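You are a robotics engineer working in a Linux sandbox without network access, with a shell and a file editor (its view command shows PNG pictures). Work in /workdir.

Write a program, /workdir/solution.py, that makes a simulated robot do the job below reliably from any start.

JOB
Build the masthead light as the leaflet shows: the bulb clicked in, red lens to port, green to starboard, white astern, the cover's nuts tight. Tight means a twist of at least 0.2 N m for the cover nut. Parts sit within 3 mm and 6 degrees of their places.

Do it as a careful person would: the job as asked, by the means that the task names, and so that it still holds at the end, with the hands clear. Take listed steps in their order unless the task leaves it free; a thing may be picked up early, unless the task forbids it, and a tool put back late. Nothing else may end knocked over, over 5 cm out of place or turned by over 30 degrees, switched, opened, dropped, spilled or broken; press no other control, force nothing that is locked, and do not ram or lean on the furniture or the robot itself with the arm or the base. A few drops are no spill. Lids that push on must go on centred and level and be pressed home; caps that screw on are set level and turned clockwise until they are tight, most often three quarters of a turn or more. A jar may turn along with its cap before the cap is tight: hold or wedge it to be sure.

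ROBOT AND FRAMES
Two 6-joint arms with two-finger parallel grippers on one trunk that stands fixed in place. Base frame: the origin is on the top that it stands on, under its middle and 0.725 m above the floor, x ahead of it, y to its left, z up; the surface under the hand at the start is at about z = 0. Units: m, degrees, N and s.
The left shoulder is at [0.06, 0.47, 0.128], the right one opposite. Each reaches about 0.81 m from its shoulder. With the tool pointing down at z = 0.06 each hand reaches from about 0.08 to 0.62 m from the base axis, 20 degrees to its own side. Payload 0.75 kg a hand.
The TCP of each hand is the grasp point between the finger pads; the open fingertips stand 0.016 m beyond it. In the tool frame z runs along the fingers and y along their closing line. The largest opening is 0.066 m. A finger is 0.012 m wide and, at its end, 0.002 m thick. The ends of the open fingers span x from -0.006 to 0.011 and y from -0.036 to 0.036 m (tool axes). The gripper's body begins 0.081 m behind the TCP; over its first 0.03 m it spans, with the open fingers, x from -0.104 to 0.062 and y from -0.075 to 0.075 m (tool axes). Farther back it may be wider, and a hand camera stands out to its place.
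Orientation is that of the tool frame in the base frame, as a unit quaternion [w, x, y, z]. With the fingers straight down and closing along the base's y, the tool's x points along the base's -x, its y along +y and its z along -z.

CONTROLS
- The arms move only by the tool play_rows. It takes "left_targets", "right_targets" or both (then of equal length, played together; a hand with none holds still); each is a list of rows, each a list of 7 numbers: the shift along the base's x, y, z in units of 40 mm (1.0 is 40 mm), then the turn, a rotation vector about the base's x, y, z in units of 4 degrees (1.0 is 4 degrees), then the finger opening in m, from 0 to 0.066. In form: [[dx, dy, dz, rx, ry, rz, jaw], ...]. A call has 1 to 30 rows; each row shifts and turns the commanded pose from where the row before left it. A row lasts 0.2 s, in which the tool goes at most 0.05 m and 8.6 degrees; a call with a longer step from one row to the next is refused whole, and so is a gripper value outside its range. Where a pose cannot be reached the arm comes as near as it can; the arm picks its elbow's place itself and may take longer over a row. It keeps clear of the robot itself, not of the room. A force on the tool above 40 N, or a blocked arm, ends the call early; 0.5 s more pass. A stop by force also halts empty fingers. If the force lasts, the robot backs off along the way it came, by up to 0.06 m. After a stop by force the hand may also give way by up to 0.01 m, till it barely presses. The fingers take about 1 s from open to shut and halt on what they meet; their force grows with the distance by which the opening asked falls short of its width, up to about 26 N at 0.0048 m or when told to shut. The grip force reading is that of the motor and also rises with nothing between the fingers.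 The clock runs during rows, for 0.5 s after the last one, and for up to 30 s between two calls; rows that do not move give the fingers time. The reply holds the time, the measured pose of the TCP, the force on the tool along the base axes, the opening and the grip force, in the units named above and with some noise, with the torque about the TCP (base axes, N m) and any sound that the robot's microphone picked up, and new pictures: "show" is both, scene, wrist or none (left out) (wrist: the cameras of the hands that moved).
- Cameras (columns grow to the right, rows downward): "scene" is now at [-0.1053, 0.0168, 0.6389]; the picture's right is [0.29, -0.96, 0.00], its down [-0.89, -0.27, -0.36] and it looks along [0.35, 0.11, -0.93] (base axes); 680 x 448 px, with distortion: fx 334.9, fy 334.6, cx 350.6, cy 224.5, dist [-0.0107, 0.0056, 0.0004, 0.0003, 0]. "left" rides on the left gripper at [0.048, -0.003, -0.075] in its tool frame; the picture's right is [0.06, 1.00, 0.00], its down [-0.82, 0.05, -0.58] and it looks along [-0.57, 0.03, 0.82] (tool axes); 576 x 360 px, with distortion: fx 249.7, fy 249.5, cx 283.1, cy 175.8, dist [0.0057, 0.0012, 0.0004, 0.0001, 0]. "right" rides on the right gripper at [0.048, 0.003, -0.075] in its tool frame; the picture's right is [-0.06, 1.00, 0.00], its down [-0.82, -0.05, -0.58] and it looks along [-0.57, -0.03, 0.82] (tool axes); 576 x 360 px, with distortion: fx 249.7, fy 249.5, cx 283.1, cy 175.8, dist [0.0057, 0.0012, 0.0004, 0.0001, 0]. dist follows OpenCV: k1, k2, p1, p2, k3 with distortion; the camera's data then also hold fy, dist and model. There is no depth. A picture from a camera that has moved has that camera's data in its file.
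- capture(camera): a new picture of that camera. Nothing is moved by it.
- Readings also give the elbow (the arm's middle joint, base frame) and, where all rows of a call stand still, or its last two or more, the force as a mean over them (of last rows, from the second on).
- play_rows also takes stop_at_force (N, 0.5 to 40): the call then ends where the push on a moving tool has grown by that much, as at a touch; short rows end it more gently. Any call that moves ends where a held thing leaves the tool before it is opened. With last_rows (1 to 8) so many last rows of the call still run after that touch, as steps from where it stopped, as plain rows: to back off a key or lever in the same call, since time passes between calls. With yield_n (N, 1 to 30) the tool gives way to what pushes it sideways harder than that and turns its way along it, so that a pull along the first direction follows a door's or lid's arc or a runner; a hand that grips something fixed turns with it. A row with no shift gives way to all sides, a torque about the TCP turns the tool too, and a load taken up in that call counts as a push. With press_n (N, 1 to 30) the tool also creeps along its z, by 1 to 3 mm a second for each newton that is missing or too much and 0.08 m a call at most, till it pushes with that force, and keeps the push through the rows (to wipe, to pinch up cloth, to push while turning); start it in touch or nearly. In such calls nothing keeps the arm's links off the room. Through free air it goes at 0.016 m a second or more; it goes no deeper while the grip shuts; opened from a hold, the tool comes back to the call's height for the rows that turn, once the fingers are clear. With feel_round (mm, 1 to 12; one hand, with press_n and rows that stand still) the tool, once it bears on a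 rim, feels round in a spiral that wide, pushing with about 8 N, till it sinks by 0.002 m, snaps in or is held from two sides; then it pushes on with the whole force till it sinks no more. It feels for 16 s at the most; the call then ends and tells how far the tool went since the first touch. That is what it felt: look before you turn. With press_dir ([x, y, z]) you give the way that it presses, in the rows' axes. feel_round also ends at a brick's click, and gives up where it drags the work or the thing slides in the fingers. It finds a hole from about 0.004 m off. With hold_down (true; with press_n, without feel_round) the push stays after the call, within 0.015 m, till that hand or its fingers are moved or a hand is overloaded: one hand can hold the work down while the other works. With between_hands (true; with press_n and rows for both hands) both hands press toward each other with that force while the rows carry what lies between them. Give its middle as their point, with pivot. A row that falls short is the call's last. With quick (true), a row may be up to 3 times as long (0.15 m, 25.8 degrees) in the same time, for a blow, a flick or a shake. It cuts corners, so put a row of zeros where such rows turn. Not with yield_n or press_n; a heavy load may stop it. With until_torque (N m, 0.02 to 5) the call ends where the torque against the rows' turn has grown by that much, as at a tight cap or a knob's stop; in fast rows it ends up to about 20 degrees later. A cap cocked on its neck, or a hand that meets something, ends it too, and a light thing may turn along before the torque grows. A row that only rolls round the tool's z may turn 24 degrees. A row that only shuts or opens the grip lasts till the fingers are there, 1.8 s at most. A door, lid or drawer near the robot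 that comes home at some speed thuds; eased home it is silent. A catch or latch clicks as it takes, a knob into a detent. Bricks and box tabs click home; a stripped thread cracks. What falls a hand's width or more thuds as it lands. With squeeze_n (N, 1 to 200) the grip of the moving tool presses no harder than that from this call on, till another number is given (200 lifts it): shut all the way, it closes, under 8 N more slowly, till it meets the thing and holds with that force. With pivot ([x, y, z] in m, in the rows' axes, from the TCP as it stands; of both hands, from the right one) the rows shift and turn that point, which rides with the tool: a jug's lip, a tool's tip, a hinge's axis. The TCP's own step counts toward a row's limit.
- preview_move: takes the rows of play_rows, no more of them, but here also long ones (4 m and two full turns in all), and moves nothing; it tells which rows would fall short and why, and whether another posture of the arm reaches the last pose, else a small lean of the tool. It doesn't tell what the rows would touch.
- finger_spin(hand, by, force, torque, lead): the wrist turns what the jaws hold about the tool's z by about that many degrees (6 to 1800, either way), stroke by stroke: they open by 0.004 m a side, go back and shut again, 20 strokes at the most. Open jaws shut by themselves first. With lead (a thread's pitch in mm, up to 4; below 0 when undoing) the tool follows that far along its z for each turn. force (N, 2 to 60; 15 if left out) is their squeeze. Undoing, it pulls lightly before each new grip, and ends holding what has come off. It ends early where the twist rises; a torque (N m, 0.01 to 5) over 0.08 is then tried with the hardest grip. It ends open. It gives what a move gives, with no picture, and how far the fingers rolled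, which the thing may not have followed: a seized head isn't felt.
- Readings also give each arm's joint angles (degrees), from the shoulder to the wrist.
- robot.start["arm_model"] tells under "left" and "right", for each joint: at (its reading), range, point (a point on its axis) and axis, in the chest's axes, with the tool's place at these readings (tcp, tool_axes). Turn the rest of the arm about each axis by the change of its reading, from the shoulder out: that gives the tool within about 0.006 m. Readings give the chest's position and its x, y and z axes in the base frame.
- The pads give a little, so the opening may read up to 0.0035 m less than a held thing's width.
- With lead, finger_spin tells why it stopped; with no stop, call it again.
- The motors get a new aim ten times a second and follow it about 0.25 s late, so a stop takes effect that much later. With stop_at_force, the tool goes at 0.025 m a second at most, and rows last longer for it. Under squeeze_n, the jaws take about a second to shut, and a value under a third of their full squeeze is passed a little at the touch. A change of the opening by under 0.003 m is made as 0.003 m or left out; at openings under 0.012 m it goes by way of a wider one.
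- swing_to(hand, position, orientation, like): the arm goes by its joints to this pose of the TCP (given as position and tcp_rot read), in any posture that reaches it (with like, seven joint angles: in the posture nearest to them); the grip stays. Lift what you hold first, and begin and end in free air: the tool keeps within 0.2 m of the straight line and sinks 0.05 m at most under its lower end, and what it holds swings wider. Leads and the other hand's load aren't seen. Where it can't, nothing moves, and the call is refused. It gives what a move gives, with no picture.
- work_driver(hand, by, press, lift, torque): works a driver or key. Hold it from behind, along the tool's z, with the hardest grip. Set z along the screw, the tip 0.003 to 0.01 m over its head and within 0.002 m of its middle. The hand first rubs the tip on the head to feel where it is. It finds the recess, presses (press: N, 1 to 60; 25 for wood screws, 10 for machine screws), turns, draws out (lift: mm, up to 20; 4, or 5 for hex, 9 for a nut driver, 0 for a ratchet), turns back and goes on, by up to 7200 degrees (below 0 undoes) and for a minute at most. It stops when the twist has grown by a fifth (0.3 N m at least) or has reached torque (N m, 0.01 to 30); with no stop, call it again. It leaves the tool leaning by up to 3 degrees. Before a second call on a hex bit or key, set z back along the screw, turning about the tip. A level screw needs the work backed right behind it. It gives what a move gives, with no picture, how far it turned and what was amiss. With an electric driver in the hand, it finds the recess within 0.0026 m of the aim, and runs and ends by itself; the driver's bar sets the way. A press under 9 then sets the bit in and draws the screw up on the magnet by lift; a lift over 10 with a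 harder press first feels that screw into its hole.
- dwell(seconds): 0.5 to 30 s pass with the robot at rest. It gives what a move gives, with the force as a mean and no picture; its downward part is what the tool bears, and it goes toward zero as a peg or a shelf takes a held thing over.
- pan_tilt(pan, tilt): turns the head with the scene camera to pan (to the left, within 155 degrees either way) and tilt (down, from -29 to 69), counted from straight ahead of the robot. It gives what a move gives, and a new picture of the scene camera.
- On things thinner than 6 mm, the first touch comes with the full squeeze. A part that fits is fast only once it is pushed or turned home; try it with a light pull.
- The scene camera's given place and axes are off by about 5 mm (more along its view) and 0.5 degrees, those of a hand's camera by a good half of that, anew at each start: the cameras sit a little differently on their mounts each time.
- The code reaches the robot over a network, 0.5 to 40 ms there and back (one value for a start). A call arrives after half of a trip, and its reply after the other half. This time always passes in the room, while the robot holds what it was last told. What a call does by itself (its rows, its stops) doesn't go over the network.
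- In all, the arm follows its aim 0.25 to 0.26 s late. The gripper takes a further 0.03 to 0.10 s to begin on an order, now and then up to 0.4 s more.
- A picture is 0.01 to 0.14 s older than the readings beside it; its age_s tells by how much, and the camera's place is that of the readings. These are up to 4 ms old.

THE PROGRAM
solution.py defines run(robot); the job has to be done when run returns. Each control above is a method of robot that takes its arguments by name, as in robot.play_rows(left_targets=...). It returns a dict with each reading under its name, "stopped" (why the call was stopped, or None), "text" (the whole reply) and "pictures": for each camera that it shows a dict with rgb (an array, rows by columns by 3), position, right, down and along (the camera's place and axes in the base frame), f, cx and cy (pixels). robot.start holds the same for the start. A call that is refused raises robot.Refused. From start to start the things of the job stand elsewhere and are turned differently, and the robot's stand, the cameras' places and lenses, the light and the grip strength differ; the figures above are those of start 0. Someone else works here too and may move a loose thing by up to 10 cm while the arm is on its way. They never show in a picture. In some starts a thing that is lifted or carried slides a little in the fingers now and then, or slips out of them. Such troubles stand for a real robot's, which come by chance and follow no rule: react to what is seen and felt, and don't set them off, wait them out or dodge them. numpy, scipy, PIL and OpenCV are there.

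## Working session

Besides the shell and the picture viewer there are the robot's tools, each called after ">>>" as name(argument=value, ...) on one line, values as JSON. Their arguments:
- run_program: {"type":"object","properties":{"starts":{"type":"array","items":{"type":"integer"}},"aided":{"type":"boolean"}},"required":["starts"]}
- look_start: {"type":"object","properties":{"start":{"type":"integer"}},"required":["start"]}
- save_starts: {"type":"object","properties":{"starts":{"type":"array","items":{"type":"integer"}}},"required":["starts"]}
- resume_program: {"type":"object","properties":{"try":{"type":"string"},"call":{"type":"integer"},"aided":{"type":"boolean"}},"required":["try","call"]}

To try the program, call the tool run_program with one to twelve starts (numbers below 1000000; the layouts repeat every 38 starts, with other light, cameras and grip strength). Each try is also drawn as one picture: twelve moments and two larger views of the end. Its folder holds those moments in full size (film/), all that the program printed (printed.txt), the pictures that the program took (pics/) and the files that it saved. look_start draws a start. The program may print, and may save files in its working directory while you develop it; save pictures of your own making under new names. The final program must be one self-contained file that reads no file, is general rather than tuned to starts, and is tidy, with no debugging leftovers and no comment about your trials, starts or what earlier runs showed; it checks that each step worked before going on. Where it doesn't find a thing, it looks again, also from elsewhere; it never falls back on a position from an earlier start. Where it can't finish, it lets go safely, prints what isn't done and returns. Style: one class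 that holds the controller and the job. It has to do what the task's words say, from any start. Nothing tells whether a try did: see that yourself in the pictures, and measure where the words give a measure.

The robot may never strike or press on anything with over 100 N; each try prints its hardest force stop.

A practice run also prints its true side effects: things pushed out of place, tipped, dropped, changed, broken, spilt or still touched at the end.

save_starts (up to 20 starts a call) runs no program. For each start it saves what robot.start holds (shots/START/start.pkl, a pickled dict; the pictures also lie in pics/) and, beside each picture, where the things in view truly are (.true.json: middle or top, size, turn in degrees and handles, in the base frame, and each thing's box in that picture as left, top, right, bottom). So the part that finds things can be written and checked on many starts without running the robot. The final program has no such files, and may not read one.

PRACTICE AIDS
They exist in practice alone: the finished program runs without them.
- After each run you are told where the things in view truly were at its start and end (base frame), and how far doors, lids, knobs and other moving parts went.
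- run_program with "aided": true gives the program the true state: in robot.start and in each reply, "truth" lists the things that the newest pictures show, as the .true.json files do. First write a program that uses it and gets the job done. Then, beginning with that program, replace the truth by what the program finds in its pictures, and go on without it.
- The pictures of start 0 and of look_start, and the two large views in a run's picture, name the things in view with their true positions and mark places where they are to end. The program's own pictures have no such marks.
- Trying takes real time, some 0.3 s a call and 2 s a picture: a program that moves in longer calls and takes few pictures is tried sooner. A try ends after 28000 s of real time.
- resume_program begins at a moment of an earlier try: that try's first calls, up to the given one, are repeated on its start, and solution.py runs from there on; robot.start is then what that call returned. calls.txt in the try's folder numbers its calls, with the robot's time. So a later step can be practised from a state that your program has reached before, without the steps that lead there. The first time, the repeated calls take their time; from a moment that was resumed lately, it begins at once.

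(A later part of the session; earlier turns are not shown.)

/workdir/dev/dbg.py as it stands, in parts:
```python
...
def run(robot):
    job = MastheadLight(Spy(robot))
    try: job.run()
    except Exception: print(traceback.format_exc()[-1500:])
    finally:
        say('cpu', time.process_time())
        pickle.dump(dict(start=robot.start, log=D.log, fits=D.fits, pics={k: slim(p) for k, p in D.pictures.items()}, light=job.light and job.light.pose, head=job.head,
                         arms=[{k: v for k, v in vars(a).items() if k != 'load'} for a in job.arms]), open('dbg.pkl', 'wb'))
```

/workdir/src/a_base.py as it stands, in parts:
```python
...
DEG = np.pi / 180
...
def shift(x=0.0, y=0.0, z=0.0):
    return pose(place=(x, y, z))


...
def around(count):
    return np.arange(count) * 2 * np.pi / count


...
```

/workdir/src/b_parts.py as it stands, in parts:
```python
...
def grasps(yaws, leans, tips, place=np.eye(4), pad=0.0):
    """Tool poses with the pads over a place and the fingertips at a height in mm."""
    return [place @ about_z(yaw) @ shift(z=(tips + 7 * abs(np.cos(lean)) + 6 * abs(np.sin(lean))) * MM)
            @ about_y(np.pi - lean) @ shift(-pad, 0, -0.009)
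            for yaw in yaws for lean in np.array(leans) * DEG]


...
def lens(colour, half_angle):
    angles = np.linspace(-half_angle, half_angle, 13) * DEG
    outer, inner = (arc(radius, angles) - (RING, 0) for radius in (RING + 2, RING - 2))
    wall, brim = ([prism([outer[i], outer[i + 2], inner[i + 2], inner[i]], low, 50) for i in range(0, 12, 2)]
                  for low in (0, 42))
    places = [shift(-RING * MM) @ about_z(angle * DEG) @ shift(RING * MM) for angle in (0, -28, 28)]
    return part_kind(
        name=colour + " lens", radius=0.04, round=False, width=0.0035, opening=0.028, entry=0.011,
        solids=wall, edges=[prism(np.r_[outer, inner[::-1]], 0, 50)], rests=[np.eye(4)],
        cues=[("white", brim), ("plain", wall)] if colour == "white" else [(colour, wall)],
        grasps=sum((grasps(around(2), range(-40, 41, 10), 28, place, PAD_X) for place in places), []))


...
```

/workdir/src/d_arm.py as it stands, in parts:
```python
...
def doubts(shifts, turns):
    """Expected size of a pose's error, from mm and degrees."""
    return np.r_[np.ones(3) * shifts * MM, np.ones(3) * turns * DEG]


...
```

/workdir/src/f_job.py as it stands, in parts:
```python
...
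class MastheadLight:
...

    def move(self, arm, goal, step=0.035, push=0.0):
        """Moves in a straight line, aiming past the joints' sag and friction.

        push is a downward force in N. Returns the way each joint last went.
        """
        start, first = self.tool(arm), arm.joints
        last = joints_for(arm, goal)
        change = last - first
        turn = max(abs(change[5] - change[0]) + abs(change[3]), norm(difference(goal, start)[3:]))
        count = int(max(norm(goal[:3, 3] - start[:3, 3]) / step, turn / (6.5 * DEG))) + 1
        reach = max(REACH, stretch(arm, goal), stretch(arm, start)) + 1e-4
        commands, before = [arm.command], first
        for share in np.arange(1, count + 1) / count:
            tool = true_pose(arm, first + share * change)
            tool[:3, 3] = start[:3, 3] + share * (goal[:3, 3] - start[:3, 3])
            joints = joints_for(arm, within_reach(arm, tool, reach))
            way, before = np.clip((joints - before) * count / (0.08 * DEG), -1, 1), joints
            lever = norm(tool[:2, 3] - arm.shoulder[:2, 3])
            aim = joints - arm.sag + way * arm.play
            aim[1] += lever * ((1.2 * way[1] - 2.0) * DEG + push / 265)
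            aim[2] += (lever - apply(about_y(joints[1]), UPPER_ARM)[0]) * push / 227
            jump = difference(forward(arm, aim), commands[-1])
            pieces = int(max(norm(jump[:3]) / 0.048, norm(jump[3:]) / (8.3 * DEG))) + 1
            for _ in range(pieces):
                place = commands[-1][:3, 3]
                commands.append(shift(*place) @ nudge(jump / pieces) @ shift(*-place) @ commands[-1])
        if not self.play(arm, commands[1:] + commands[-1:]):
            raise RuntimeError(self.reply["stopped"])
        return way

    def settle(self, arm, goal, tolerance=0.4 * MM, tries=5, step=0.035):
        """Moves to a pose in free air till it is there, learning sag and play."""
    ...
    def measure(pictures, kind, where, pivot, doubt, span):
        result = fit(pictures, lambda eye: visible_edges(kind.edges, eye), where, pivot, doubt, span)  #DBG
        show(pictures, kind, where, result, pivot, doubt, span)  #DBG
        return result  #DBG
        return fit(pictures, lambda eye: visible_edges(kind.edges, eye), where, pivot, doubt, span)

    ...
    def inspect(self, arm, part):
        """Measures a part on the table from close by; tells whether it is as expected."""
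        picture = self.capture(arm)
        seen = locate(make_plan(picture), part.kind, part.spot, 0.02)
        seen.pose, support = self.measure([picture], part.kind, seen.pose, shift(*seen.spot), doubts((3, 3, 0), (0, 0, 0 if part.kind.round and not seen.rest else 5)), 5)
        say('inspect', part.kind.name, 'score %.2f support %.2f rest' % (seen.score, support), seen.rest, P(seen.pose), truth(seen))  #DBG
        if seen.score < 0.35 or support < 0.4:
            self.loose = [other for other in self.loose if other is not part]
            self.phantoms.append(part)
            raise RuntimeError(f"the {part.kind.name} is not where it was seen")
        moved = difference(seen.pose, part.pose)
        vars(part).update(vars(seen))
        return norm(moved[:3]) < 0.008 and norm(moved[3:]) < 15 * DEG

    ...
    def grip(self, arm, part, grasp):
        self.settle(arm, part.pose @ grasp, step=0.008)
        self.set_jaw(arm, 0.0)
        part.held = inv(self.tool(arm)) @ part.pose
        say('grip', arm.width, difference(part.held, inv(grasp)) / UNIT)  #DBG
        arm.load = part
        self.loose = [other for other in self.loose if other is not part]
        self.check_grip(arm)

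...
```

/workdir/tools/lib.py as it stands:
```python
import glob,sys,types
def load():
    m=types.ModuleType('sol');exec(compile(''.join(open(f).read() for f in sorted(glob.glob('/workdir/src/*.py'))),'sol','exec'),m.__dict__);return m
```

```bash
cd /workdir; sed -i 's/except Exception: print(traceback.format_exc()\[-1500:\])/except Exception as e: say(traceback.format_exc()[-1500:] if "enough" not in str(e) else "enough"); print(repr(e)[:100])/' dev/dbg.py; for s in 0 1 2; do echo == $s; grep -v -e stock -e '^    \[' runs/012_start$s/trace.txt | cut -c1-200 | tail -n +3; done; python tools/rv.py 012_start0
```

```text
== 0
  33    47 light 0.9328028 (282.4 97.4 0.1 y-0.1 t0.0)
  36    59 leg bulb left cost 0.00 grasp (248.0 304.0 40.0 y140.0 t180.0) stop None
  39    65 inspect bulb score 0.69 support 0.50 rest 0 (246.7 304.8 0.0 y0.0 t0.0) T [242, 307, 22] y91.0 t0 foot 0.0
  41    68 settle 2 [0.23 0.61 1.35] [-0.17 -0.22 -0.2 ]
  42    68 inspect bulb score 0.73 support 0.60 rest 0 (246.5 304.6 0.0 y0.0 t0.0) T [242, 307, 22] y91.0 t0 foot 0.0
  45    71 settle 3 [ 0.1   0.34 -0.34] [-0.04  0.1   0.18]
  46    73 grip 0.0194 [ 0.53  1.29  0.63 -0.23  0.05 -0.69]
  50    77 load support 0.62 [-0.16 -0.88  0.55 -0.15  0.43  0.01] (280.3 96.8 147.3 y-18.7 t0.8) T [276, 98, 169] y73.0 t0 foot 0.147
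  54    81 settle 4 [ 0.1   0.69 -0.87] [ 0.06 -0.01 -0.05]
  55    81 load support 0.63 [ 0.26 -0.01  0.02  0.03  0.77 -0.04] (282.6 96.8 122.9 y-18.4 t0.8) T [278, 99, 145] y73.0 t1 foot 0.123
  61    88 settle 6 [-0.19  0.45 -0.52] [ 0.12  0.07 -0.14]
  62    90   lower [ 0.21  0.12 11.37  0.04 -0.04  0.04] want 12.0 [-0.7, -0.7, 2.8] 
  63    90   lower [ 0.33  0.23 10.37 -0.06  0.02  0.04] want 9.0 [-1.0, 0.9, 7.3] 
  64    92   lower [-0.26  0.29  5.93 -0.    0.12  0.04] want 6.0 [1.2, -1.1, 3.8] 
  65    93   lower [-0.17  0.16  2.3   0.09  0.07  0.14] want 3.0 [-0.8, 0.2, 4.1] 
  66    94   pushed [-0.26  0.45  0.8   0.09  0.07  0.13] [3.4, -5.2, 2.7] 
  67    94   press 8 [-0.27  0.44  0.42  0.04 -0.03  0.04] [-1.3, 1.9, 15.7] 
  68    95 HEARD snap
  68    95   press 11 [-0.25  0.36 -0.33  0.16  0.16  0.04] [-4.1, 5.4, 16.3] snap
  74   101 seated support 0.49 [-0.85  1.63  0.53  0.23  0.94  0.04] T [278, 100, 72] y73.0 t0 foot 0.05
  78   106 leg red lens left cost 0.17 grasp (108.0 68.9 44.0 y-156.0 t180.0) stop None
  82   115 inspect red lens score 0.85 support 0.73 rest 0 (104.4 68.4 0.0 y27.2 t0.0) T [94, 69, 25] y27.0 t0 foot 0.0
  83   116 settle 1 [ 0.36 -0.18 -0.28] [ 0.22  0.04 -0.14]
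  84   116 inspect red lens score 0.87 support 0.84 rest 0 (104.4 68.7 0.0 y27.1 t0.0) T [94, 69, 25] y27.0 t0 foot 0.0
  85   117 STOPPED stopped in row 5 (left hand): the force on the tool passed its limit at 44 N (the readings are from after the stop); the commanded pose is now the mea
  85   117 MISHAP stopped in row 5 (left hand): the force on the tool passed its limit at 44 N (the readings are from after the stop); the commanded pose is now the measured one
  90   124 leg red lens left cost 0.17 grasp (108.0 62.9 44.0 y-156.0 t180.0) stop None
  94   133 inspect red lens score 0.86 support 0.73 rest 0 (105.3 61.8 0.0 y26.6 t0.0) T [95, 62, 25] y26.0 t0 foot 0.0
  97   136 settle 3 [ 0.24 -0.07 -1.75] [ 0.15 -0.18 -0.03]
  98   136 inspect red lens score 0.87 support 0.82 rest 0 (105.2 61.8 0.0 y26.7 t0.0) T [95, 62, 25] y26.0 t0 foot 0.0
  99   138 STOPPED stopped in row 5 (left hand): the force on the tool passed its limit at 43 N (the readings are from after the stop); the commanded pose is now the mea
  99   138 MISHAP stopped in row 5 (left hand): the force on the tool passed its limit at 43 N (the readings are from after the stop); the commanded pose is now the measured one
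  99   138 cpu 18.269025404
== 1
  33    46 light 0.9154791 (378.4 96.3 1.0 y-0.3 t0.0)
  36    58 leg bulb left cost 0.26 grasp (454.0 284.0 40.0 y120.0 t180.0) stop None
  39    65 inspect bulb score 0.75 support 0.49 rest 0 (451.9 281.8 0.0 y0.0 t0.0) T [452, 286, 22] y39.0 t0 foot 0.0
  41    67 settle 2 [-0.1  -0.53 -0.14] [ 0.   -0.02 -0.23]
  42    67 inspect bulb score 0.76 support 0.42 rest 0 (453.2 282.3 0.0 y0.0 t0.0) T [452, 286, 22] y39.0 t0 foot 0.0
  47    72 settle 5 [ 0.26  0.67 -0.19] [ 0.05 -0.05  0.09]
  48    74 grip 0.0192 [-0.39 -0.39 -0.31  0.29 -0.05 -0.23]
  52    78 load support 0.65 [ 0.17  0.87 -1.41 -0.18 -1.24  0.1 ] (375.5 94.2 150.5 y10.4 t1.2) T [376, 97, 170] y49.0 t0 foot 0.148
  56    82 settle 4 [-0.73 -0.34  0.28] [ 0.01 -0.09  0.08]
  57    82 load support 0.66 [-0.28  0.1  -0.04 -0.08 -0.85 -0.01] (378.2 96.0 121.7 y10.6 t0.7) T [379, 99, 142] y50.0 t1 foot 0.119
  63    89 settle 6 [-0.15 -0.13 -1.25] [-0.11 -0.01 -0.07]
  64    90   lower [-0.19 -1.7  14.1  -0.35  0.11  0.17] want 12.0 [0.7, -0.7, 4.8] 
  65    92   lower [ 0.3  -0.6  11.94 -0.32 -0.07 -0.35] want 9.0 [3.6, -4.1, 10.2] 
  66    93   lower [ 0.39 -0.49 11.8  -0.21 -0.11 -0.2 ] want 6.0 [0.5, -0.9, 14.9] 
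  68    94 load support 0.72 [-0.09 -0.18 -0.96 -0.03 -0.22  0.02] (378.1 94.6 68.6 y10.4 t0.3) T [379, 98, 87] y49.0 t2 foot 0.065
  74    99 settle 6 [ 0.02 -0.47  0.47] [-0.04 -0.04  0.18]
  75   100   lower [-0.22  0.06 12.24  0.08  0.05  0.51] want 12.0 [0.5, 0.4, 3.6] 
  76   101   lower [-0.1   0.23 10.27 -0.04  0.08  0.14] want 9.0 [1.1, -1.4, 3.4] 
  77   102   lower [-0.4   0.21  5.56 -0.08 -0.03  0.12] want 6.0 [2.0, -2.2, 3.8] 
  78   103   lower [-0.11 -0.19  3.84  0.07  0.02 -0.03] want 3.0 [-0.4, 0.6, 3.4] 
  79   104   pushed [-0.28  0.01  3.47 -0.29 -0.19 -0.08] [5.8, -8.1, 7.8] 
  80   105   press 8 [-0.09 -0.2   3.36 -0.07 -0.03  0.25] [-5.1, 7.1, 7.3] 
  81   106 HEARD snap
  81   106   press 11 [-0.29  0.09  2.26 -0.08 -0.04 -0.09] [0.6, 0.3, 15.6] snap
  87   112 seated support 0.52 [ 0.75  1.22  0.17  0.08 -0.73 -0.  ] T [378, 100, 72] y50.0 t0 foot 0.05
  91   117 leg red lens left cost 0.16 grasp (240.5 510.1 44.0 y-104.0 t180.0) stop None
  94   124 inspect red lens score 0.87 support 0.72 rest 0 (240.5 507.9 0.0 y72.4 t0.0) T [238, 504, 25] y73.0 t0 foot 0.0
  97   127 settle 3 [-0.67  0.48  0.04] [-0.09 -0.2  -0.39]
  98   127 inspect red lens score 0.87 support 0.74 rest 0 (240.7 508.0 0.0 y72.5 t0.0) T [238, 504, 25] y73.0 t0 foot 0.0
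  99   128 STOPPED stopped in row 4 (left hand): the force on the tool passed its limit at 59 N (the readings are from after the stop); the commanded pose is now the mea
  99   128 MISHAP stopped in row 4 (left hand): the force on the tool passed its limit at 59 N (the readings are from after the stop); the commanded pose is now the measured one
 103   134 leg red lens left cost 0.16 grasp (240.5 508.1 44.0 y-104.0 t180.0) stop None
 106   141 inspect red lens score 0.87 support 0.73 rest 0 (240.8 506.8 0.0 y72.7 t0.0) T [238, 503, 25] y73.0 t0 foot 0.0
 109   144 settle 3 [-0.19  0.19  0.52] [-0.07 -0.05  0.08]
 110   144 inspect red lens score 0.87 support 0.79 rest 0 (241.1 506.9 0.0 y72.6 t0.0) T [238, 503, 25] y73.0 t0 foot 0.0
 111   145 STOPPED stopped in row 4 (left hand): the force on the tool passed its limit at 49 N (the readings are from after the stop); the commanded pose is now the mea
 111   145 MISHAP stopped in row 4 (left hand): the force on the tool passed its limit at 49 N (the readings are from after the stop); the commanded pose is now the measured one
 111   145 cpu 17.952547956
== 2
  33    47 light 0.9315008 (323.3 57.4 0.2 y0.2 t0.0)
  36    60 leg bulb left cost 0.00 grasp (140.0 34.0 40.0 y100.0 t180.0) stop None
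  40    68 inspect bulb score 0.71 support 0.42 rest 0 (140.4 33.2 0.0 y0.0 t0.0) T [145, 27, 22] y-95.0 t0 foot 0.0
  43    71 settle 3 [-0.68  0.66  1.02] [-0.11  0.06  0.04]
  44    71 inspect bulb score 0.67 support 0.51 rest 0 (140.3 32.9 0.0 y0.0 t0.0) T [145, 27, 22] y-95.0 t0 foot 0.0
  49    76 settle 5 [-0.12  1.04 -0.86] [0.3  0.   0.08]
  50    78 grip 0.0195 [ 1.83  0.05  2.25 -0.12  0.21 -0.07]
  55    83 load support 0.79 [ 1.44 -0.23 -0.85 -0.02  2.42 -0.08] (323.1 58.3 147.6 y22.6 t2.5) T [328, 50, 170] y-73.0 t0 foot 0.148
  58    86 settle 3 [ 0.32  0.47 -0.43] [-0.03  0.16 -0.02]
  59    86 load support 0.79 [ 0.1  -0.1   0.05  0.05  0.15 -0.03] (323.1 56.1 122.2 y22.7 t0.1) T [328, 49, 145] y-73.0 t3 foot 0.122
  65    94 settle 6 [0.24 0.71 0.26] [ 0.08 -0.07  0.1 ]
  66    94   lower [ 0.36 -0.91 13.83 -0.24  0.03 -0.11] want 12.0 [1.6, -4.7, 1.8] 
  67    96   lower [ 0.96 -1.41 11.22 -0.35 -0.17 -0.11] want 9.0 [1.3, -1.4, 6.8] 
  68    97   lower [ 0.95 -1.31 11.21 -0.56 -0.32 -0.11] want 6.0 [3.7, -4.7, 13.1] 
  70    98 load support 0.80 [-0.26  0.29  0.53 -0.06  0.03  0.06] (324.6 54.8 65.5 y22.5 t0.6) T [329, 48, 88] y-73.0 t3 foot 0.066
  76   103 settle 6 [-0.63 -0.35  1.36] [-0.23  0.22 -0.01]
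  77   104   lower [ 0.83 -0.45 12.12 -0.08 -0.32 -0.  ] want 12.0 [3.2, -6.1, 2.1] 
  78   105   lower [ 0.22 -0.34  9.62 -0.08 -0.06  0.09] want 9.0 [0.1, -1.4, 4.8] 
  79   106   lower [-0.18  0.46  6.73  0.08 -0.01  0.09] want 6.0 [1.4, -1.7, 4.5] 
  80   108   lower [-0.09  0.37  3.93  0.08 -0.01  0.08] want 3.0 [1.3, -1.8, 3.6] 
  81   108   pushed [-0.39  0.67  0.03  0.08 -0.01  0.08] [2.4, -3.3, 8.6] 
  82   109   press 8 [-0.29  0.37 -0.27  0.13  0.09 -0.02] [-5.8, 8.1, 10.5] 
  83   110 HEARD snap
  83   110   press 11 [ 0.    0.37 -1.08 -0.13 -0.16 -0.03] [4.7, -6.7, 16.1] snap
  89   116 seated support 0.52 [ 0.18  0.43  0.9  -0.51  0.41 -0.04] T [328, 50, 72] y-72.0 t0 foot 0.05
  93   122 leg red lens left cost 0.14 grasp (399.2 225.8 44.0 y-124.0 t180.0) stop None
  96   128 inspect red lens score 0.73 support 0.81 rest 0 (397.2 224.2 0.0 y-123.5 t0.0) T [406, 222, 25] y-125.0 t0 foot 0.0
  97   129 settle 1 [ 0.02 -0.08 -0.92] [0.1  0.03 0.15]
  98   129 inspect red lens score 0.67 support 0.23 rest 0 (407.7 215.7 0.0 y36.7 t0.0) T [406, 222, 25] y-125.0 t0 foot 0.0
  98   129 MISHAP the red lens is not where it was seen
 117   161 leg red lens left cost 2.44 grasp (432.6 231.8 45.2 y160.0 t170.0) stop (314.0 288.0 0.0 y-30.0 t0.0)
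 120   166 inspect red lens score 0.57 support 0.32 rest 0 (406.0 220.1 0.0 y100.6 t0.0) T [406, 222, 25] y-125.0 t0 foot 0.0
 120   166 MISHAP the red lens is not where it was seen
 120   166 cpu 26.292341083
```

View /workdir/view/m.png

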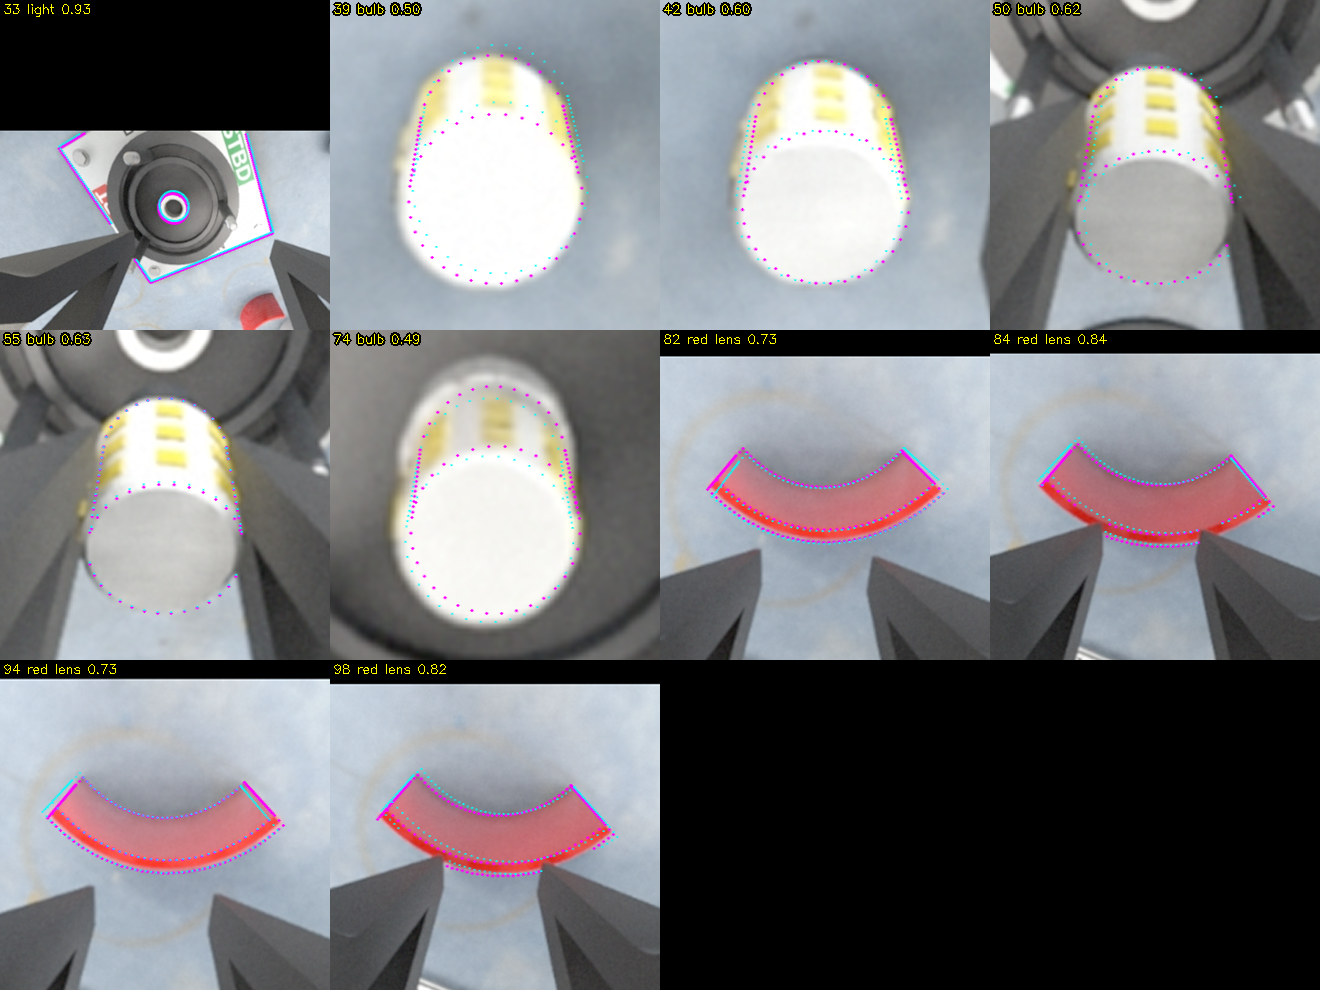

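```bash
cd /workdir; python - <<'E'
def sub(f,a,b):
    s=open(f).read(); assert s.count(a)==1,(a,s.count(a)); open(f,'w').write(s.replace(a,b))
sub('src/b_parts.py',"grasps(around(2), range","grasps(around(2) + 90 * DEG, range")
sub('src/f_job.py',"""        seen.pose, support = self.measure([picture], part.kind, seen.pose, shift(*seen.spot), doubts((3, 3, 0), (0, 0, 0 if part.kind.round and not seen.rest else 5)), 5)
""","""        fits = [(*self.measure([picture], part.kind, guess.pose, shift(*guess.spot),
                               doubts((3, 3, 0), (0, 0, 0 if part.kind.round and not guess.rest else 5)), 5), guess.rest)
                for guess in (seen, part)]
        seen.pose, support, seen.rest = max(fits, key=lambda entry: entry[1])
""")
sub('src/f_job.py',"def move(self, arm, goal, step=0.035, push=0.0):","def move(self, arm, goal, step=0.035, push=0.0, **options):")
sub('src/f_job.py',"commands[1:] + commands[-1:]):","commands[1:] + commands[-1:], **options):")
sub('src/f_job.py',"""        self.settle(arm, part.pose @ grasp, step=0.008)
""","""        self.move(arm, part.pose @ grasp, 0.005, stop_at_force=20)
        self.settle(arm, part.pose @ grasp, step=0.003)
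""")
E
cat > tools/ed.py <<'E'
def sub(f,a,b):
    f='/workdir/'+(f if '/' in f else {'a':'src/a_base.py','b':'src/b_parts.py','c':'src/c_vision.py','d':'src/d_arm.py','e':'src/e_plan.py','f':'src/f_job.py'}[f])
    s=open(f).read(); assert s.count(a)==1,(a,s.count(a)); open(f,'w').write(s.replace(a,b))
E
cat > tools/tr.sh <<'E'
#!/bin/bash
# tr.sh RUN [first call [last call]]
grep -v -e ' stock ' -e '^    \[' /workdir/runs/*$1/trace.txt | awk -v a=${2:-0} -v b=${3:-99999} '$1+0>=a && $1+0<=b || $1!~/^[0-9]+$/' | sed 's/  */ /g; s/\[ /[/g' | cut -c1-190
E
chmod +x tools/tr.sh; tools/build.sh; grep -o '"name": "led bulb"[^}]*' shots/0/pics/*scene.true.json | head -2; python -c "
import json,glob
for t in json.load(open(glob.glob('/workdir/shots/0/pics/*scene.true.json')[0])): print(t) if 'bulb' in t['name'] or 'cover' in t['name'] else 0"
```

```text
1172 solution.py
"name": "led bulb", "centre": [0.242, 0.307, 0.022], "size": [0.021, 0.021, 0.044], "yaw": 91.0, "tilt": 0, "foot_top_z": [0.0, 0.044], "box": [265, 140, 278, 158]Traceback (most recent call last):
  File "<string>", line 3, in <module>
    for t in json.load(open(glob.glob('/workdir/shots/0/pics/*scene.true.json')[0])): print(t) if 'bulb' in t['name'] or 'cover' in t['name'] else 0
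                                                                                                            ~^^^^^^^^
TypeError: string indices must be integers, not 'str'
```

>>> run_program(starts=[0,1,2], aided=true)

```text
start 0: the program ran to its end; ended at 941 s after 633 calls; force stops 0; side effects: none; picture: runs/013_start0/film.png
truly, at the start (base frame, m): red lens middle [0.094, 0.069, 0.025], turned 27.0 degrees; green lens middle [0.064, 0.22, 0.025], turned 53.0 degrees; white lens middle [0.244, 0.399, 0.025], turned 102.0 degrees; light cover middle [0.406, -0.097, 0.01], turned -91.0 degrees; led bulb middle [0.242, 0.307, 0.022], turned 91.0 degrees; cover nut middle [0.242, -0.129, 0.012], turned -42.0 degrees; cover nut middle [0.197, -0.256, 0.012], turned -164.0 degrees; cover nut middle [0.258, -0.065, 0.012], turned 110.0 degrees; leaflet middle [0.545, -0.62, 0.133], turned -90.0 degrees; bulb block middle [0.328, 0.42, 0.007], turned -90.0 degrees; catch pot middle [0.278, -0.58, 0.043], turned -90.0 degrees; liner cup middle [0.198, -0.42, 0.033], turned -90.0 degrees; leaflet middle [0.495, 0.232, 0.133], turned -90.0 degrees; pot lid middle [0.363, -0.78, 0.017], turned -90.0 degrees
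truly, at the end (base frame, m): white lens middle [0.247, 0.101, 0.075], turned -180.0 degrees; light cover middle [0.277, 0.101, 0.11], turned -90.0 degrees; cover nut middle [0.262, 0.139, 0.118], turned -92.0 degrees; cover nut middle [0.262, 0.061, 0.118], turned 136.0 degrees; cover nut middle [0.32, 0.1, 0.118], turned 95.0 degrees; liner cup middle [0.198, -0.42, 0.033], turned -90.0 degrees; bulb block middle [0.328, 0.42, 0.007], turned -90.0 degrees; catch pot middle [0.278, -0.58, 0.043], turned -90.0 degrees; leaflet middle [0.545, -0.62, 0.133], turned -90.0 degrees; leaflet middle [0.495, 0.232, 0.133], turned -90.0 degrees; pot lid middle [0.363, -0.78, 0.017], turned -90.0 degrees; rim seal middle [0.198, -0.78, 0.007], turned -90.0 degrees
The masthead light is built.

start 1: the program ran to its end; ended at 427 s after 373 calls; force stops 0; side effects: ml green is still touched; picture: runs/013_start1/film.png
truly, at the start (base frame, m): red lens middle [0.238, 0.504, 0.025], turned 73.0 degrees; green lens middle [0.477, 0.24, 0.025], turned 87.0 degrees; white lens middle [0.349, 0.253, 0.025], turned -180.0 degrees; light cover middle [0.45, -0.134, 0.01], turned 20.0 degrees; led bulb middle [0.452, 0.286, 0.022], turned 39.0 degrees; cover nut middle [0.219, 0.124, 0.012], turned -40.0 degrees; cover nut middle [0.179, -0.078, 0.012], turned 145.0 degrees; cover nut middle [0.192, 0.075, 0.012], turned -88.0 degrees; liner cup middle [0.298, -0.42, 0.033], turned -90.0 degrees; bulb block middle [0.428, 0.42, 0.007], turned -90.0 degrees; catch pot middle [0.378, -0.58, 0.043], turned -90.0 degrees; leaflet middle [0.645, -0.62, 0.133], turned -90.0 degrees; rim seal middle [0.298, -0.78, 0.007], turned -90.0 degrees
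truly, at the end (base frame, m): red lens middle [0.428, 0.194, 0.013], turned -106.0 degrees; green lens middle [0.391, 0.066, 0.088], turned -53.0 degrees; white lens middle [0.349, 0.253, 0.025], turned -180.0 degrees; light cover middle [0.45, -0.134, 0.01], turned 20.0 degrees; led bulb middle [0.378, 0.1, 0.072], turned 49.0 degrees; cover nut middle [0.219, 0.124, 0.012], turned -40.0 degrees; cover nut middle [0.179, -0.078, 0.012], turned 145.0 degrees; cover nut middle [0.192, 0.075, 0.012], turned -88.0 degrees; liner cup middle [0.298, -0.42, 0.033], turned -90.0 degrees; leaflet middle [0.647, 0.14, 0.133], turned -90.0 degrees; catch pot middle [0.378, -0.58, 0.043], turned -90.0 degrees; bulb block middle [0.428, 0.42, 0.007], turned -90.0 degrees; rim seal middle [0.298, -0.78, 0.007], turned -90.0 degrees; leaflet middle [0.645, -0.62, 0.133], turned -90.0 degrees; pot lid middle [0.463, -0.78, 0.017], turned -90.0 degrees
green lens: the green lens is not where it was seen
green lens: the green lens does not go in
KeyError('enough')

start 2: the program ran to its end; ended at 677 s after 476 calls; force stops 0; side effects: none; picture: runs/013_start2/film.png
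truly, at the start (base frame, m): red lens middle [0.406, 0.222, 0.025], turned -125.0 degrees; green lens middle [0.31, 0.424, 0.025], turned -20.0 degrees; white lens middle [0.171, 0.27, 0.025], turned 157.0 degrees; light cover middle [0.43, -0.157, 0.01], turned 30.0 degrees; led bulb middle [0.145, 0.027, 0.022], turned -95.0 degrees; cover nut middle [0.131, -0.161, 0.012], turned -81.0 degrees; cover nut middle [0.14, 0.098, 0.012], turned 169.0 degrees; cover nut middle [0.444, -0.023, 0.012], turned 121.0 degrees; bulb block middle [0.378, 0.37, 0.007], turned -90.0 degrees; liner cup middle [0.248, -0.47, 0.033], turned -90.0 degrees; catch pot middle [0.328, -0.63, 0.043], turned -90.0 degrees; leaflet middle [0.574, 0.183, 0.133], turned -90.0 degrees; leaflet middle [0.595, -0.67, 0.133], turned -90.0 degrees
truly, at the end (base frame, m): white lens middle [0.296, 0.05, 0.075], turned -179.0 degrees; light cover middle [0.327, 0.05, 0.11], turned -90.0 degrees; cover nut middle [0.163, 0.004, 0.011], turned -92.0 degrees; cover nut middle [0.371, 0.05, 0.118], turned 93.0 degrees; cover nut middle [0.444, -0.023, 0.012], turned 121.0 degrees; liner cup middle [0.248, -0.47, 0.033], turned -90.0 degrees; catch pot middle [0.328, -0.63, 0.043], turned -90.0 degrees; leaflet middle [0.595, -0.67, 0.133], turned -90.0 degrees; rim seal middle [0.248, -0.83, 0.007], turned -90.0 degrees
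nut: stopped in row 6 (left hand): the held thing left the tool; the commanded pose is now the measured one
nut: the nut is not where it was seen
KeyError('enough')
```

```bash
cd /workdir; tools/tr.sh 013_start0 76 | grep -v settle | cut -c1-170
```

```text
 80 108 lower [1.1 0.1 14.9 0.08 -0.32 -0.19] want 12.0 [0.0, 1.6, 11.2] 
 81 109 lower [1.1 0.09 14.86 -0.14 -0.46 -0.19] want 9.0 [2.4, -1.4, 15.2] 
 83 110 load support 0.68 [0.05 0.06 -0.11 -0.13 -0.12 -0.05] (285.2 97.3 69.4 y-19.3 t0.5) T [282, 100, 89] y71.0 t3 foot 0.066
 88 115 lower [-0.35 0.04 13.2 -0.13 -0.13 -0.29] want 12.0 [1.1, -3.2, 5.3] 
 89 116 lower [-0.72 -0.37 9.98 -0.27 0.08 -0.12] want 9.0 [0.4, -1.9, 4.2] 
 90 117 lower [-1.02 -0.31 6.89 -0.33 -0.01 -0.13] want 6.0 [0.7, -2.8, 3.2] 
 91 118 lower [-0.82 -0.52 4.74 -0.17 0.03 -0.13] want 3.0 [-0.2, -2.2, 3.6] 
 92 119 pushed [-1.14 -0.45 3.93 -0.08 -0.03 -0.14] [-1.3, 1.6, 8.0] 
 93 120 press 8 [-1.03 -0.45 3.53 -0.08 -0.03 -0.14] [-4.3, 4.6, 9.9] 
 94 121 HEARD snap
 94 121 press 11 [-1.03 -0.74 2.8 -0.02 0.07 -0.13] [-2.1, 2.4, 13.2] snap
 100 127 seated support 0.52 [-1.21 -0.05 0.43 -0.03 -0.02 -0.02] T [278, 100, 72] y71.0 t0 foot 0.05
 104 132 leg red lens left cost 0.24 grasp (106.9 66.0 44.0 y114.0 t180.0) stop None
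 108 140 inspect red lens score 0.82 support 0.59 rest 0 (105.9 64.0 0.0 y22.0 t0.0) T [94, 69, 25] y27.0 t0 foot 0.0
 110 142 inspect red lens score 0.82 support 0.62 rest 0 (104.5 67.2 0.0 y26.6 t0.0) T [94, 69, 25] y27.0 t0 foot 0.0
 117 150 grip 0.0032 [-0.41 0.96 -0.92 -0.12 -0.27 0.12]
 122 155 load support 0.95 [0.64 -0.63 -0.15 0.02 0.8 -0.47] (307.4 134.8 145.9 y57.1 t0.9) T [299, 131, 171] y56.0 t0 foot 0.146
 124 156 load support 0.96 [-0.01 -0.16 -0.08 -0.14 0.09 0.45] (306.5 132.3 121.6 y55.8 t0.2) T [298, 130, 147] y55.0 t1 foot 0.122
 131 165 lower [-0.52 0.46 7.11 0.1 0.1 -0.42] want 7.3 [0.6, -2.0, 2.8] 
 132 166 lower [-0.52 0.52 1.87 0.53 0.34 -0.09] want 3.7 [-2.3, 3.3, 0.8] 
 133 167 lower [-0.2 0.11 0.73 0.23 0.19 -0.06] want 0.0 [5.2, -5.7, -0.3] 
 134 168 pushed [-0.5 0.6 -0.37 0.23 0.19 -0.06] [3.0, -3.4, 2.7] 
 139 173 seated support 0.74 [-0.58 0.85 1.01 0.13 0.04 -1.69] T [298, 130, 75] y55.0 t0 foot 0.05
 143 178 leg green lens left cost 0.12 grasp (73.8 220.8 44.0 y146.0 t180.0) stop None
 146 185 inspect green lens score 0.84 support 0.66 rest 0 (72.4 219.6 0.0 y52.7 t0.0) T [64, 220, 25] y53.0 t0 foot 0.0
 149 187 inspect green lens score 0.83 support 0.70 rest 0 (71.8 220.0 0.0 y52.5 t0.0) T [64, 220, 25] y53.0 t0 foot 0.0
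 154 193 grip 0.0032 [-0.11 -0.41 0.42 0. 0.29 -0.04]
 158 200 load support 0.91 [-0.13 0.39 -0.06 -0.43 0.22 0.62] (307.5 59.5 143.6 y-56.7 t0.5) T [300, 69, 169] y-57.0 t0 foot 0.144
 161 202 load support 0.85 [-0.03 -0.09 -0.13 -0.12 0.05 0.47] (306.8 60.6 121.5 y-56.9 t0.2) T [300, 70, 147] y-57.0 t1 foot 0.122
 168 211 lower [-0.02 -0.06 8.64 0.01 -0.17 -0.39] want 7.3 [2.6, -4.5, 3.4] 
 169 212 lower [-0.21 -0.19 3.76 0.2 0.01 -0.17] want 3.7 [1.5, -1.6, 4.2] 
 170 213 lower [-0.29 -0.14 0.01 0.01 -0.15 0.19] want 0.0 [3.3, -5.5, 6.6] 
 171 214 pushed [-0.19 -0.24 0.03 -0.1 -0.19 -0.17] [-0.6, -0.4, 9.7] 
 176 219 seated support 0.73 [0.35 0.16 -2.56 -0.66 -0.63 0.75] T [299, 70, 75] y-56.0 t0 foot 0.05
 180 226 leg white lens left cost 0.34 grasp (250.2 404.4 44.0 y-170.0 t180.0) stop None
 183 232 inspect white lens score 0.75 support 0.72 rest 0 (246.3 405.4 0.0 y101.8 t0.0) T [244, 399, 25] y102.0 t0 foot 0.0
 187 235 inspect white lens score 0.72 support 0.69 rest 0 (246.2 405.1 0.0 y101.3 t0.0) T [244, 399, 25] y102.0 t0 foot 0.0
 194 243 grip 0.0036 [2.5 0.4 1.89 -0.25 0.56 -0.32]
 198 249 load support 0.83 [-0.64 -0.17 -0.03 0.13 -0.08 -0.91] (241.5 95.2 143.0 y-179.4 t0.4) T [248, 99, 167] y-180.0 t0 foot 0.142
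 203 253 load support 0.84 [-0.13 0.06 0.07 -0.09 -0.05 0.13] (238.9 95.3 122.5 y179.8 t0.1) T [245, 99, 147] y179.0 t0 foot 0.122
 210 262 lower [-0.79 0.15 2.07 0.44 0.09 0.1 ] want 7.3 [-3.6, 1.5, 0.5] 
 211 263 lower [-0.84 0.39 4.28 -0.11 0.18 0.11] want 3.7 [4.6, -12.1, -0.9] 
 212 264 lower [-0.76 -0.36 -0.92 0.21 0.17 0.1 ] want 0.0 [-1.5, -0.1, 9.3] 
 213 265 pushed [-1.04 0.72 -1.33 -0.12 0.02 0.1 ] [3.7, -11.5, 0.3] 
 218 270 seated support 0.63 [0.28 0.84 -0.4 -0.27 1.01 -0.43] T [247, 101, 75] y-180.0 t0 foot 0.05
 222 276 leg cover right cost 2.08 grasp (412.0 -100.0 24.5 y-160.0 t180.0) stop (154.0 -72.0 0.0 y60.0 t0.0)
 249 314 cal right [123 201 129 197 154 182 247 123 75 107 153 236 419] median 0.68 
 249 314 cal right [601 868 520 698 525 632 880 555 330 429 708 907 1971] median 0.45 
 252 326 inspect cover score 0.80 support 0.76 rest 0 (408.8 -99.6 0.0 y-1.4 t0.0) T [406, -97, 10] y-91.0 t0 foot 0.0
 255 328 inspect cover score 0.67 support 0.72 rest 0 (409.5 -98.9 0.0 y-1.7 t0.0) T [406, -97, 10] y-91.0 t0 foot 0.0
 262 337 grip 0.023 [-0.28 0.17 -0.55 -0.05 -0.06 0.34]
 267 344 load support 0.90 [-0.19 0.1 0.93 -0.24 -0.05 -0.59] (153.3 -72.8 63.1 y60.6 t0.7) T [150, -71, 73] y-30.0 t1 foot 0.063
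 269 347 put [-0.49 -1.56 -1.01 -0.27 0.15 0.04]
 274 354 leg cover left cost 0.06 grasp (156.0 -76.0 24.5 y106.0 t180.0) stop None
 277 363 inspect cover score 0.79 support 0.79 rest 0 (153.5 -75.4 0.0 y59.9 t0.0) T [150, -72, 10] y-30.0 t0 foot 0.0
 281 366 inspect cover score 0.66 support 0.84 rest 0 (154.0 -76.2 0.0 y59.9 t0.0) T [150, -72, 10] y-30.0 t0 foot 0.0
 288 376 grip 0.0227 [-1.09 0.07 -1.42 -0.06 -0.45 0.31]
 292 381 load support 0.90 [-1.02 -0.47 -0.57 0.11 0.34 -0.87] (284.7 99.4 167.7 y1.2 t0.5) T [281, 103, 178] y-89.0 t0 foot 0.168
 297 386 load support 0.92 [-0.01 0.02 -0.04 -0.06 0.06 0.15] (282.6 94.4 124.2 y-0.3 t0.3) T [279, 98, 135] y-91.0 t1 foot 0.124
 304 392 lower [0.02 -0.19 14.36 -0.07 -0.1 0.08] want 15.2 [-2.3, 2.8, 1.9] 
 305 393 lower [-0.28 -0.2 13.96 -0.07 -0.1 0.08] want 11.4 [-0.9, -0.2, 8.1] 
 306 394 lower [-0.25 -0.44 7.34 0.18 0.23 0.08] want 7.6 [-0.1, -0.6, 3.3] 
 307 396 lower [-0.12 -0.37 4.3 -0.14 0.11 0.08] want 3.8 [5.4, -9.2, 0.7] 
 308 397 lower [-0.21 -0.32 0.09 -0.11 0.01 0.18] want 0.0 [0.2, -0.8, 5.8] 
 309 398 pushed [-0.22 -0.42 0.09 -0.11 0.01 0.07] [-0.9, 2.1, 8.3] 
 314 402 seated support 0.88 [-0.89 0.44 -0.16 -0.05 -0.29 -0.03] T [277, 101, 110] y-90.0 t0 foot 0.101
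 318 409 leg nut left cost 0.37 grasp (262.0 -68.0 23.0 y120.0 t180.0) stop None
 321 415 inspect nut score 0.92 support 0.80 rest 0 (262.0 -68.1 0.0 y0.0 t0.0) T [258, -65, 12] y110.0 t0 foot 0.0
 324 418 inspect nut score 0.92 support 0.80 rest 0 (261.5 -68.0 0.0 y0.0 t0.0) T [258, -65, 12] y110.0 t0 foot 0.0
 329 424 grip 0.0238 [0.31 -0.45 -0.33 0.14 -0.11 0.06]
 333 433 load support 0.85 [-0.49 0.07 0.88 0.17 0.16 -0.02] (321.9 100.5 167.7 y155.2 t0.1) T [318, 103, 181] y-96.0 t1 foot 0.17
 338 437 load support 0.79 [-0.64 0.13 0.24 0.01 -1.17 -0.09] (323.8 96.5 121.9 y155.4 t1.3) T [320, 99, 135] y-95.0 t0 foot 0.124
 345 444 lower [-0.4 1.56 8.18 0.57 0.21 -0.19] want 9.5 [0.1, -0.6, 3.4] 
 346 445 lower [-0.66 1.54 4.91 0.33 0.29 -0.19] want 6.0 [7.7, -9.4, 1.5] 
 347 446 pushed [-0.37 1.22 4.95 0.25 0.04 -0.19] [-1.8, 2.6, -0.1] 
 348 449 stroke 295 [-0.66 0.65 28.16] [-0.01, 0.1, 0.05] 0.0234 None T [321, 100, 124] y-31.0 t0 foot 0.112
 353 461 stroke 590 [-0.3 0.19 27.94] [0.42, 0.09, 0.04] 0.0238 None T [321, 100, 123] y34.0 t0 foot 0.111
 360 475 stroke 885 [-0.37 0.39 26.77] [0.06, 0.05, 0.07] 0.0241 None T [321, 100, 122] y99.0 t0 foot 0.111
 368 488 stroke 1181 [0.47 0.07 25.01] [0.12, 0.09, 0.07] 0.0238 None T [320, 100, 121] y165.0 t0 foot 0.11
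 374 501 stroke 1476 [0.02 -0.03 24.87] [-0.25, -0.18, 0.04] 0.0234 None T [321, 100, 120] y-128.0 t0 foot 0.109
 381 515 stroke 1772 [0.29 0.5 26.33] [0.05, -0.08, 0.04] 0.0234 None T [320, 100, 120] y-64.0 t0 foot 0.108
 389 528 stroke 2067 [0.37 0.39 25.05] [0.02, -0.25, 0.04] 0.0234 None T [321, 100, 119] y1.0 t0 foot 0.107
 397 542 stroke 2328 [0.29 0.59 23.7 ] [-0.35, -0.09, -0.04] 0.0234 stopped in row 14 (left hand): the torque grew by the amount asked; the commanded pose is now the meas
 404 566 STOPPED the twist at the wrist rose to the torque asked for
 404 566 spin , tilt: [5.0, 63.0]
fingers rolled: 64.0
strokes: 2
stopped: the twist at the wrist rose to the torque asked for [5.64 2.96 27.41] T [321, 100, 118] y95.0 t0 foot 0.107
 408 569 seated support 0.91 [-0.19 -0.24 -0.96 -0.41 -0.89 0.05] T [321, 100, 118] y95.0 t0 foot 0.107
 412 577 leg nut right cost 2.06 grasp (202.0 -258.0 23.0 y-120.0 t180.0) stop (140.0 20.0 0.0 y30.0 t0.0)
 415 582 inspect nut score 0.92 support 0.79 rest 0 (200.4 -257.9 0.0 y0.0 t0.0) T [197, -256, 12] y-164.0 t0 foot 0.0
 417 584 inspect nut score 0.91 support 0.75 rest 0 (200.1 -257.7 0.0 y0.0 t0.0) T [197, -256, 12] y-164.0 t0 foot 0.0
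 424 592 grip 0.0234 [0.03 -1.13 0.01 0.29 0.02 -0.01]
 430 599 load support 0.82 [-1.42 1.18 1.75 -0.06 0.89 -0.34] (138.3 20.7 62.9 y30.1 t1.4) T [135, 23, 76] y-135.0 t1 foot 0.064
 434 604 put [0.21 -0.78 -1.3 -0.36 -0.06 -0.05]
 440 613 leg nut left cost 0.00 grasp (142.0 18.0 23.0 y100.0 t180.0) stop None
 444 619 inspect nut score 0.89 support 0.88 rest 0 (141.0 16.3 0.0 y0.0 t0.0) T [137, 21, 12] y-135.0 t0 foot 0.0
 448 622 inspect nut score 0.92 support 0.82 rest 0 (140.6 15.8 0.0 y0.0 t0.0) T [137, 21, 12] y-135.0 t0 foot 0.0
 455 631 grip 0.0238 [0.65 2.61 0.43 -0.9 0.09 0.19]
 460 641 load support 0.78 [0.17 -2.61 0.5 -0.09 0.11 -0.27] (268.4 57.6 164.1 y166.6 t0.5) T [265, 60, 177] y32.0 t1 foot 0.165
 465 645 load support 0.76 [0.41 -0.29 -0.72 -0.16 0.51 -0. ] (267.1 54.6 124.1 y166.3 t1.2) T [263, 58, 136] y31.0 t1 foot 0.124
 472 652 lower [-0.2 0.36 8.61 0.15 0.08 -0.24] want 9.5 [1.2, -0.8, 3.8] 
 473 653 lower [0.01 0.34 6.3 0.14 0.09 0.01] want 6.0 [2.3, -3.4, 8.1] 
 474 654 pushed [0.01 0.34 6.2 0.14 0.09 0.01] [3.2, -7.2, 9.2] 
 475 659 stroke 296 [-1.4 0.71 28.75] [0.14, 0.07, 0.04] 0.0238 None T [262, 61, 123] y98.0 t0 foot 0.111
 482 674 stroke 591 [0.17 -0.08 26.89] [0.05, -0.02, 0.05] 0.0234 None T [262, 61, 122] y165.0 t0 foot 0.111
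 488 685 stroke 887 [-0.24 0.1 27.75] [-0.06, -0.02, 0.05] 0.0234 None T [262, 61, 121] y-131.0 t0 foot 0.11
 494 698 stroke 1182 [0.58 0. 26.34] [0.33, -0.01, 0.01] 0.0234 None T [262, 61, 120] y-67.0 t0 foot 0.109
 500 710 stroke 1478 [-0.11 0.19 25. ] [0.05, 0.08, 0.06] 0.0238 None T [262, 61, 120] y-3.0 t0 foot 0.108
 506 722 stroke 1773 [-0.32 0.08 24.1 ] [0.36, 0.1, 0.01] 0.0241 None T [262, 61, 119] y63.0 t0 foot 0.107
 511 733 stroke 2061 [0.15 -0.33 23.98] [-0.2, 0.01, -0.21] 0.0234 stopped in row 14 (left hand): the torque grew by the amount asked; the commanded pose is now the measu
 518 753 STOPPED the twist at the wrist rose to the torque asked for
 518 753 spin , tilt: [5.0, 63.0]
fingers rolled: 24.0
strokes: 2
stopped: the twist at the wrist rose to the torque asked for [-0.21 0.68 30.94] T [262, 61, 118] y136.0 t0 foot 0.107
 522 756 seated support 0.91 [-0.3 -1.01 -1.13 -1.23 0.79 -0.06] T [262, 61, 118] y136.0 t0 foot 0.107
 526 762 leg nut right cost 2.07 grasp (246.0 -132.0 23.0 y-120.0 t180.0) stop (140.0 20.0 0.0 y30.0 t0.0)
 529 767 inspect nut score 0.92 support 0.76 rest 0 (244.8 -131.7 0.0 y0.0 t0.0) T [242, -129, 12] y-42.0 t0 foot 0.0
 532 769 inspect nut score 0.91 support 0.73 rest 0 (244.9 -131.3 0.0 y0.0 t0.0) T [242, -129, 12] y-42.0 t0 foot 0.0
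 536 774 grip 0.0234 [-0.18 0.33 0.21 -0.14 -0.13 -0.27]
 542 781 load support 0.80 [-1.05 -0.04 2.19 0.03 0.43 0.06] (139.1 20.1 64.3 y30.1 t0.9) T [136, 22, 77] y-12.0 t1 foot 0.066
 545 785 put [0.35 -1.26 -1.33 -0.31 0.01 0.08]
 551 794 leg nut left cost 0.00 grasp (142.0 18.0 23.0 y100.0 t180.0) stop None
 555 800 inspect nut score 0.90 support 0.88 rest 0 (141.1 15.1 0.0 y0.0 t0.0) T [137, 20, 12] y-12.0 t0 foot 0.0
 559 803 inspect nut score 0.92 support 0.78 rest 0 (140.3 15.2 0.0 y0.0 t0.0) T [137, 20, 12] y-12.0 t0 foot 0.0
 565 810 grip 0.0238 [0.17 -0.22 0.57 0.09 0.46 0.09]
 570 820 load support 0.85 [-0.93 -0.03 1.31 -0.09 -1.26 0.01] (268.5 136.9 165.3 y172.0 t0.9) T [264, 139, 179] y160.0 t1 foot 0.167
 575 824 load support 0.90 [0.13 -0.01 -0.22 -0.09 -0.18 0.08] (266.1 134.1 122.0 y171.6 t0.2) T [262, 137, 135] y160.0 t1 foot 0.123
 577 826 lower [0.04 0.46 8.63 0.18 0.02 -0.07] want 9.5 [0.2, -1.2, 3.5] 
 578 827 lower [0.25 0.24 6.32 0.17 0.02 0.01] want 6.0 [1.7, -1.6, 4.5] 
 579 828 pushed [-0.01 0.64 4.42 0.02 0.17 0.01] [4.3, -5.4, 7.5] 
 580 834 stroke 295 [-0.47 0.42 28.22] [0.13, 0.05, 0.05] 0.0234 None T [262, 139, 123] y-129.0 t0 foot 0.111
 587 846 stroke 590 [-0. -0.13 28.63] [-0.01, -0.21, 0.02] 0.0234 None T [262, 139, 122] y-65.0 t0 foot 0.111
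 594 860 stroke 885 [-0.42 0.13 28.05] [0.27, 0.08, 0.03] 0.0238 None T [262, 139, 121] y-1.0 t0 foot 0.11
 601 874 stroke 1181 [-0.28 -0.03 27.12] [-0.07, -0.25, 0.03] 0.0241 None T [262, 139, 120] y64.0 t0 foot 0.109
 606 885 stroke 1477 [-0.2 0.03 27.26] [0.19, 0.16, 0.01] 0.0241 None T [262, 139, 120] y128.0 t0 foot 0.108
 611 897 stroke 1773 [0.56 -0.61 25.84] [0.37, 0.12, 0.01] 0.0234 None T [262, 139, 119] y-162.0 t0 foot 0.107
 619 912 stroke 2059 [0.2 -0.17 25.41] [0.17, 0.0, -0.28] 0.0234 stopped in row 14 (left hand): the torque grew by the amount asked; the commanded pose is now the measure
 626 933 STOPPED the twist at the wrist rose to the torque asked for
 626 933 spin , tilt: [5.0, 63.0]
fingers rolled: 28.0
strokes: 2
stopped: the twist at the wrist rose to the torque asked for [-0.24 -1.46 28.81] T [262, 139, 118] y-92.0 t0 foot 0.107
 630 936 seated support 0.85 [0.03 -0.62 -0.26 -0.31 0.02 0.02] T [262, 139, 118] y-92.0 t0 foot 0.107
 633 941 cpu 44.907999541
```

View /workdir/runs/013_start0/film.png

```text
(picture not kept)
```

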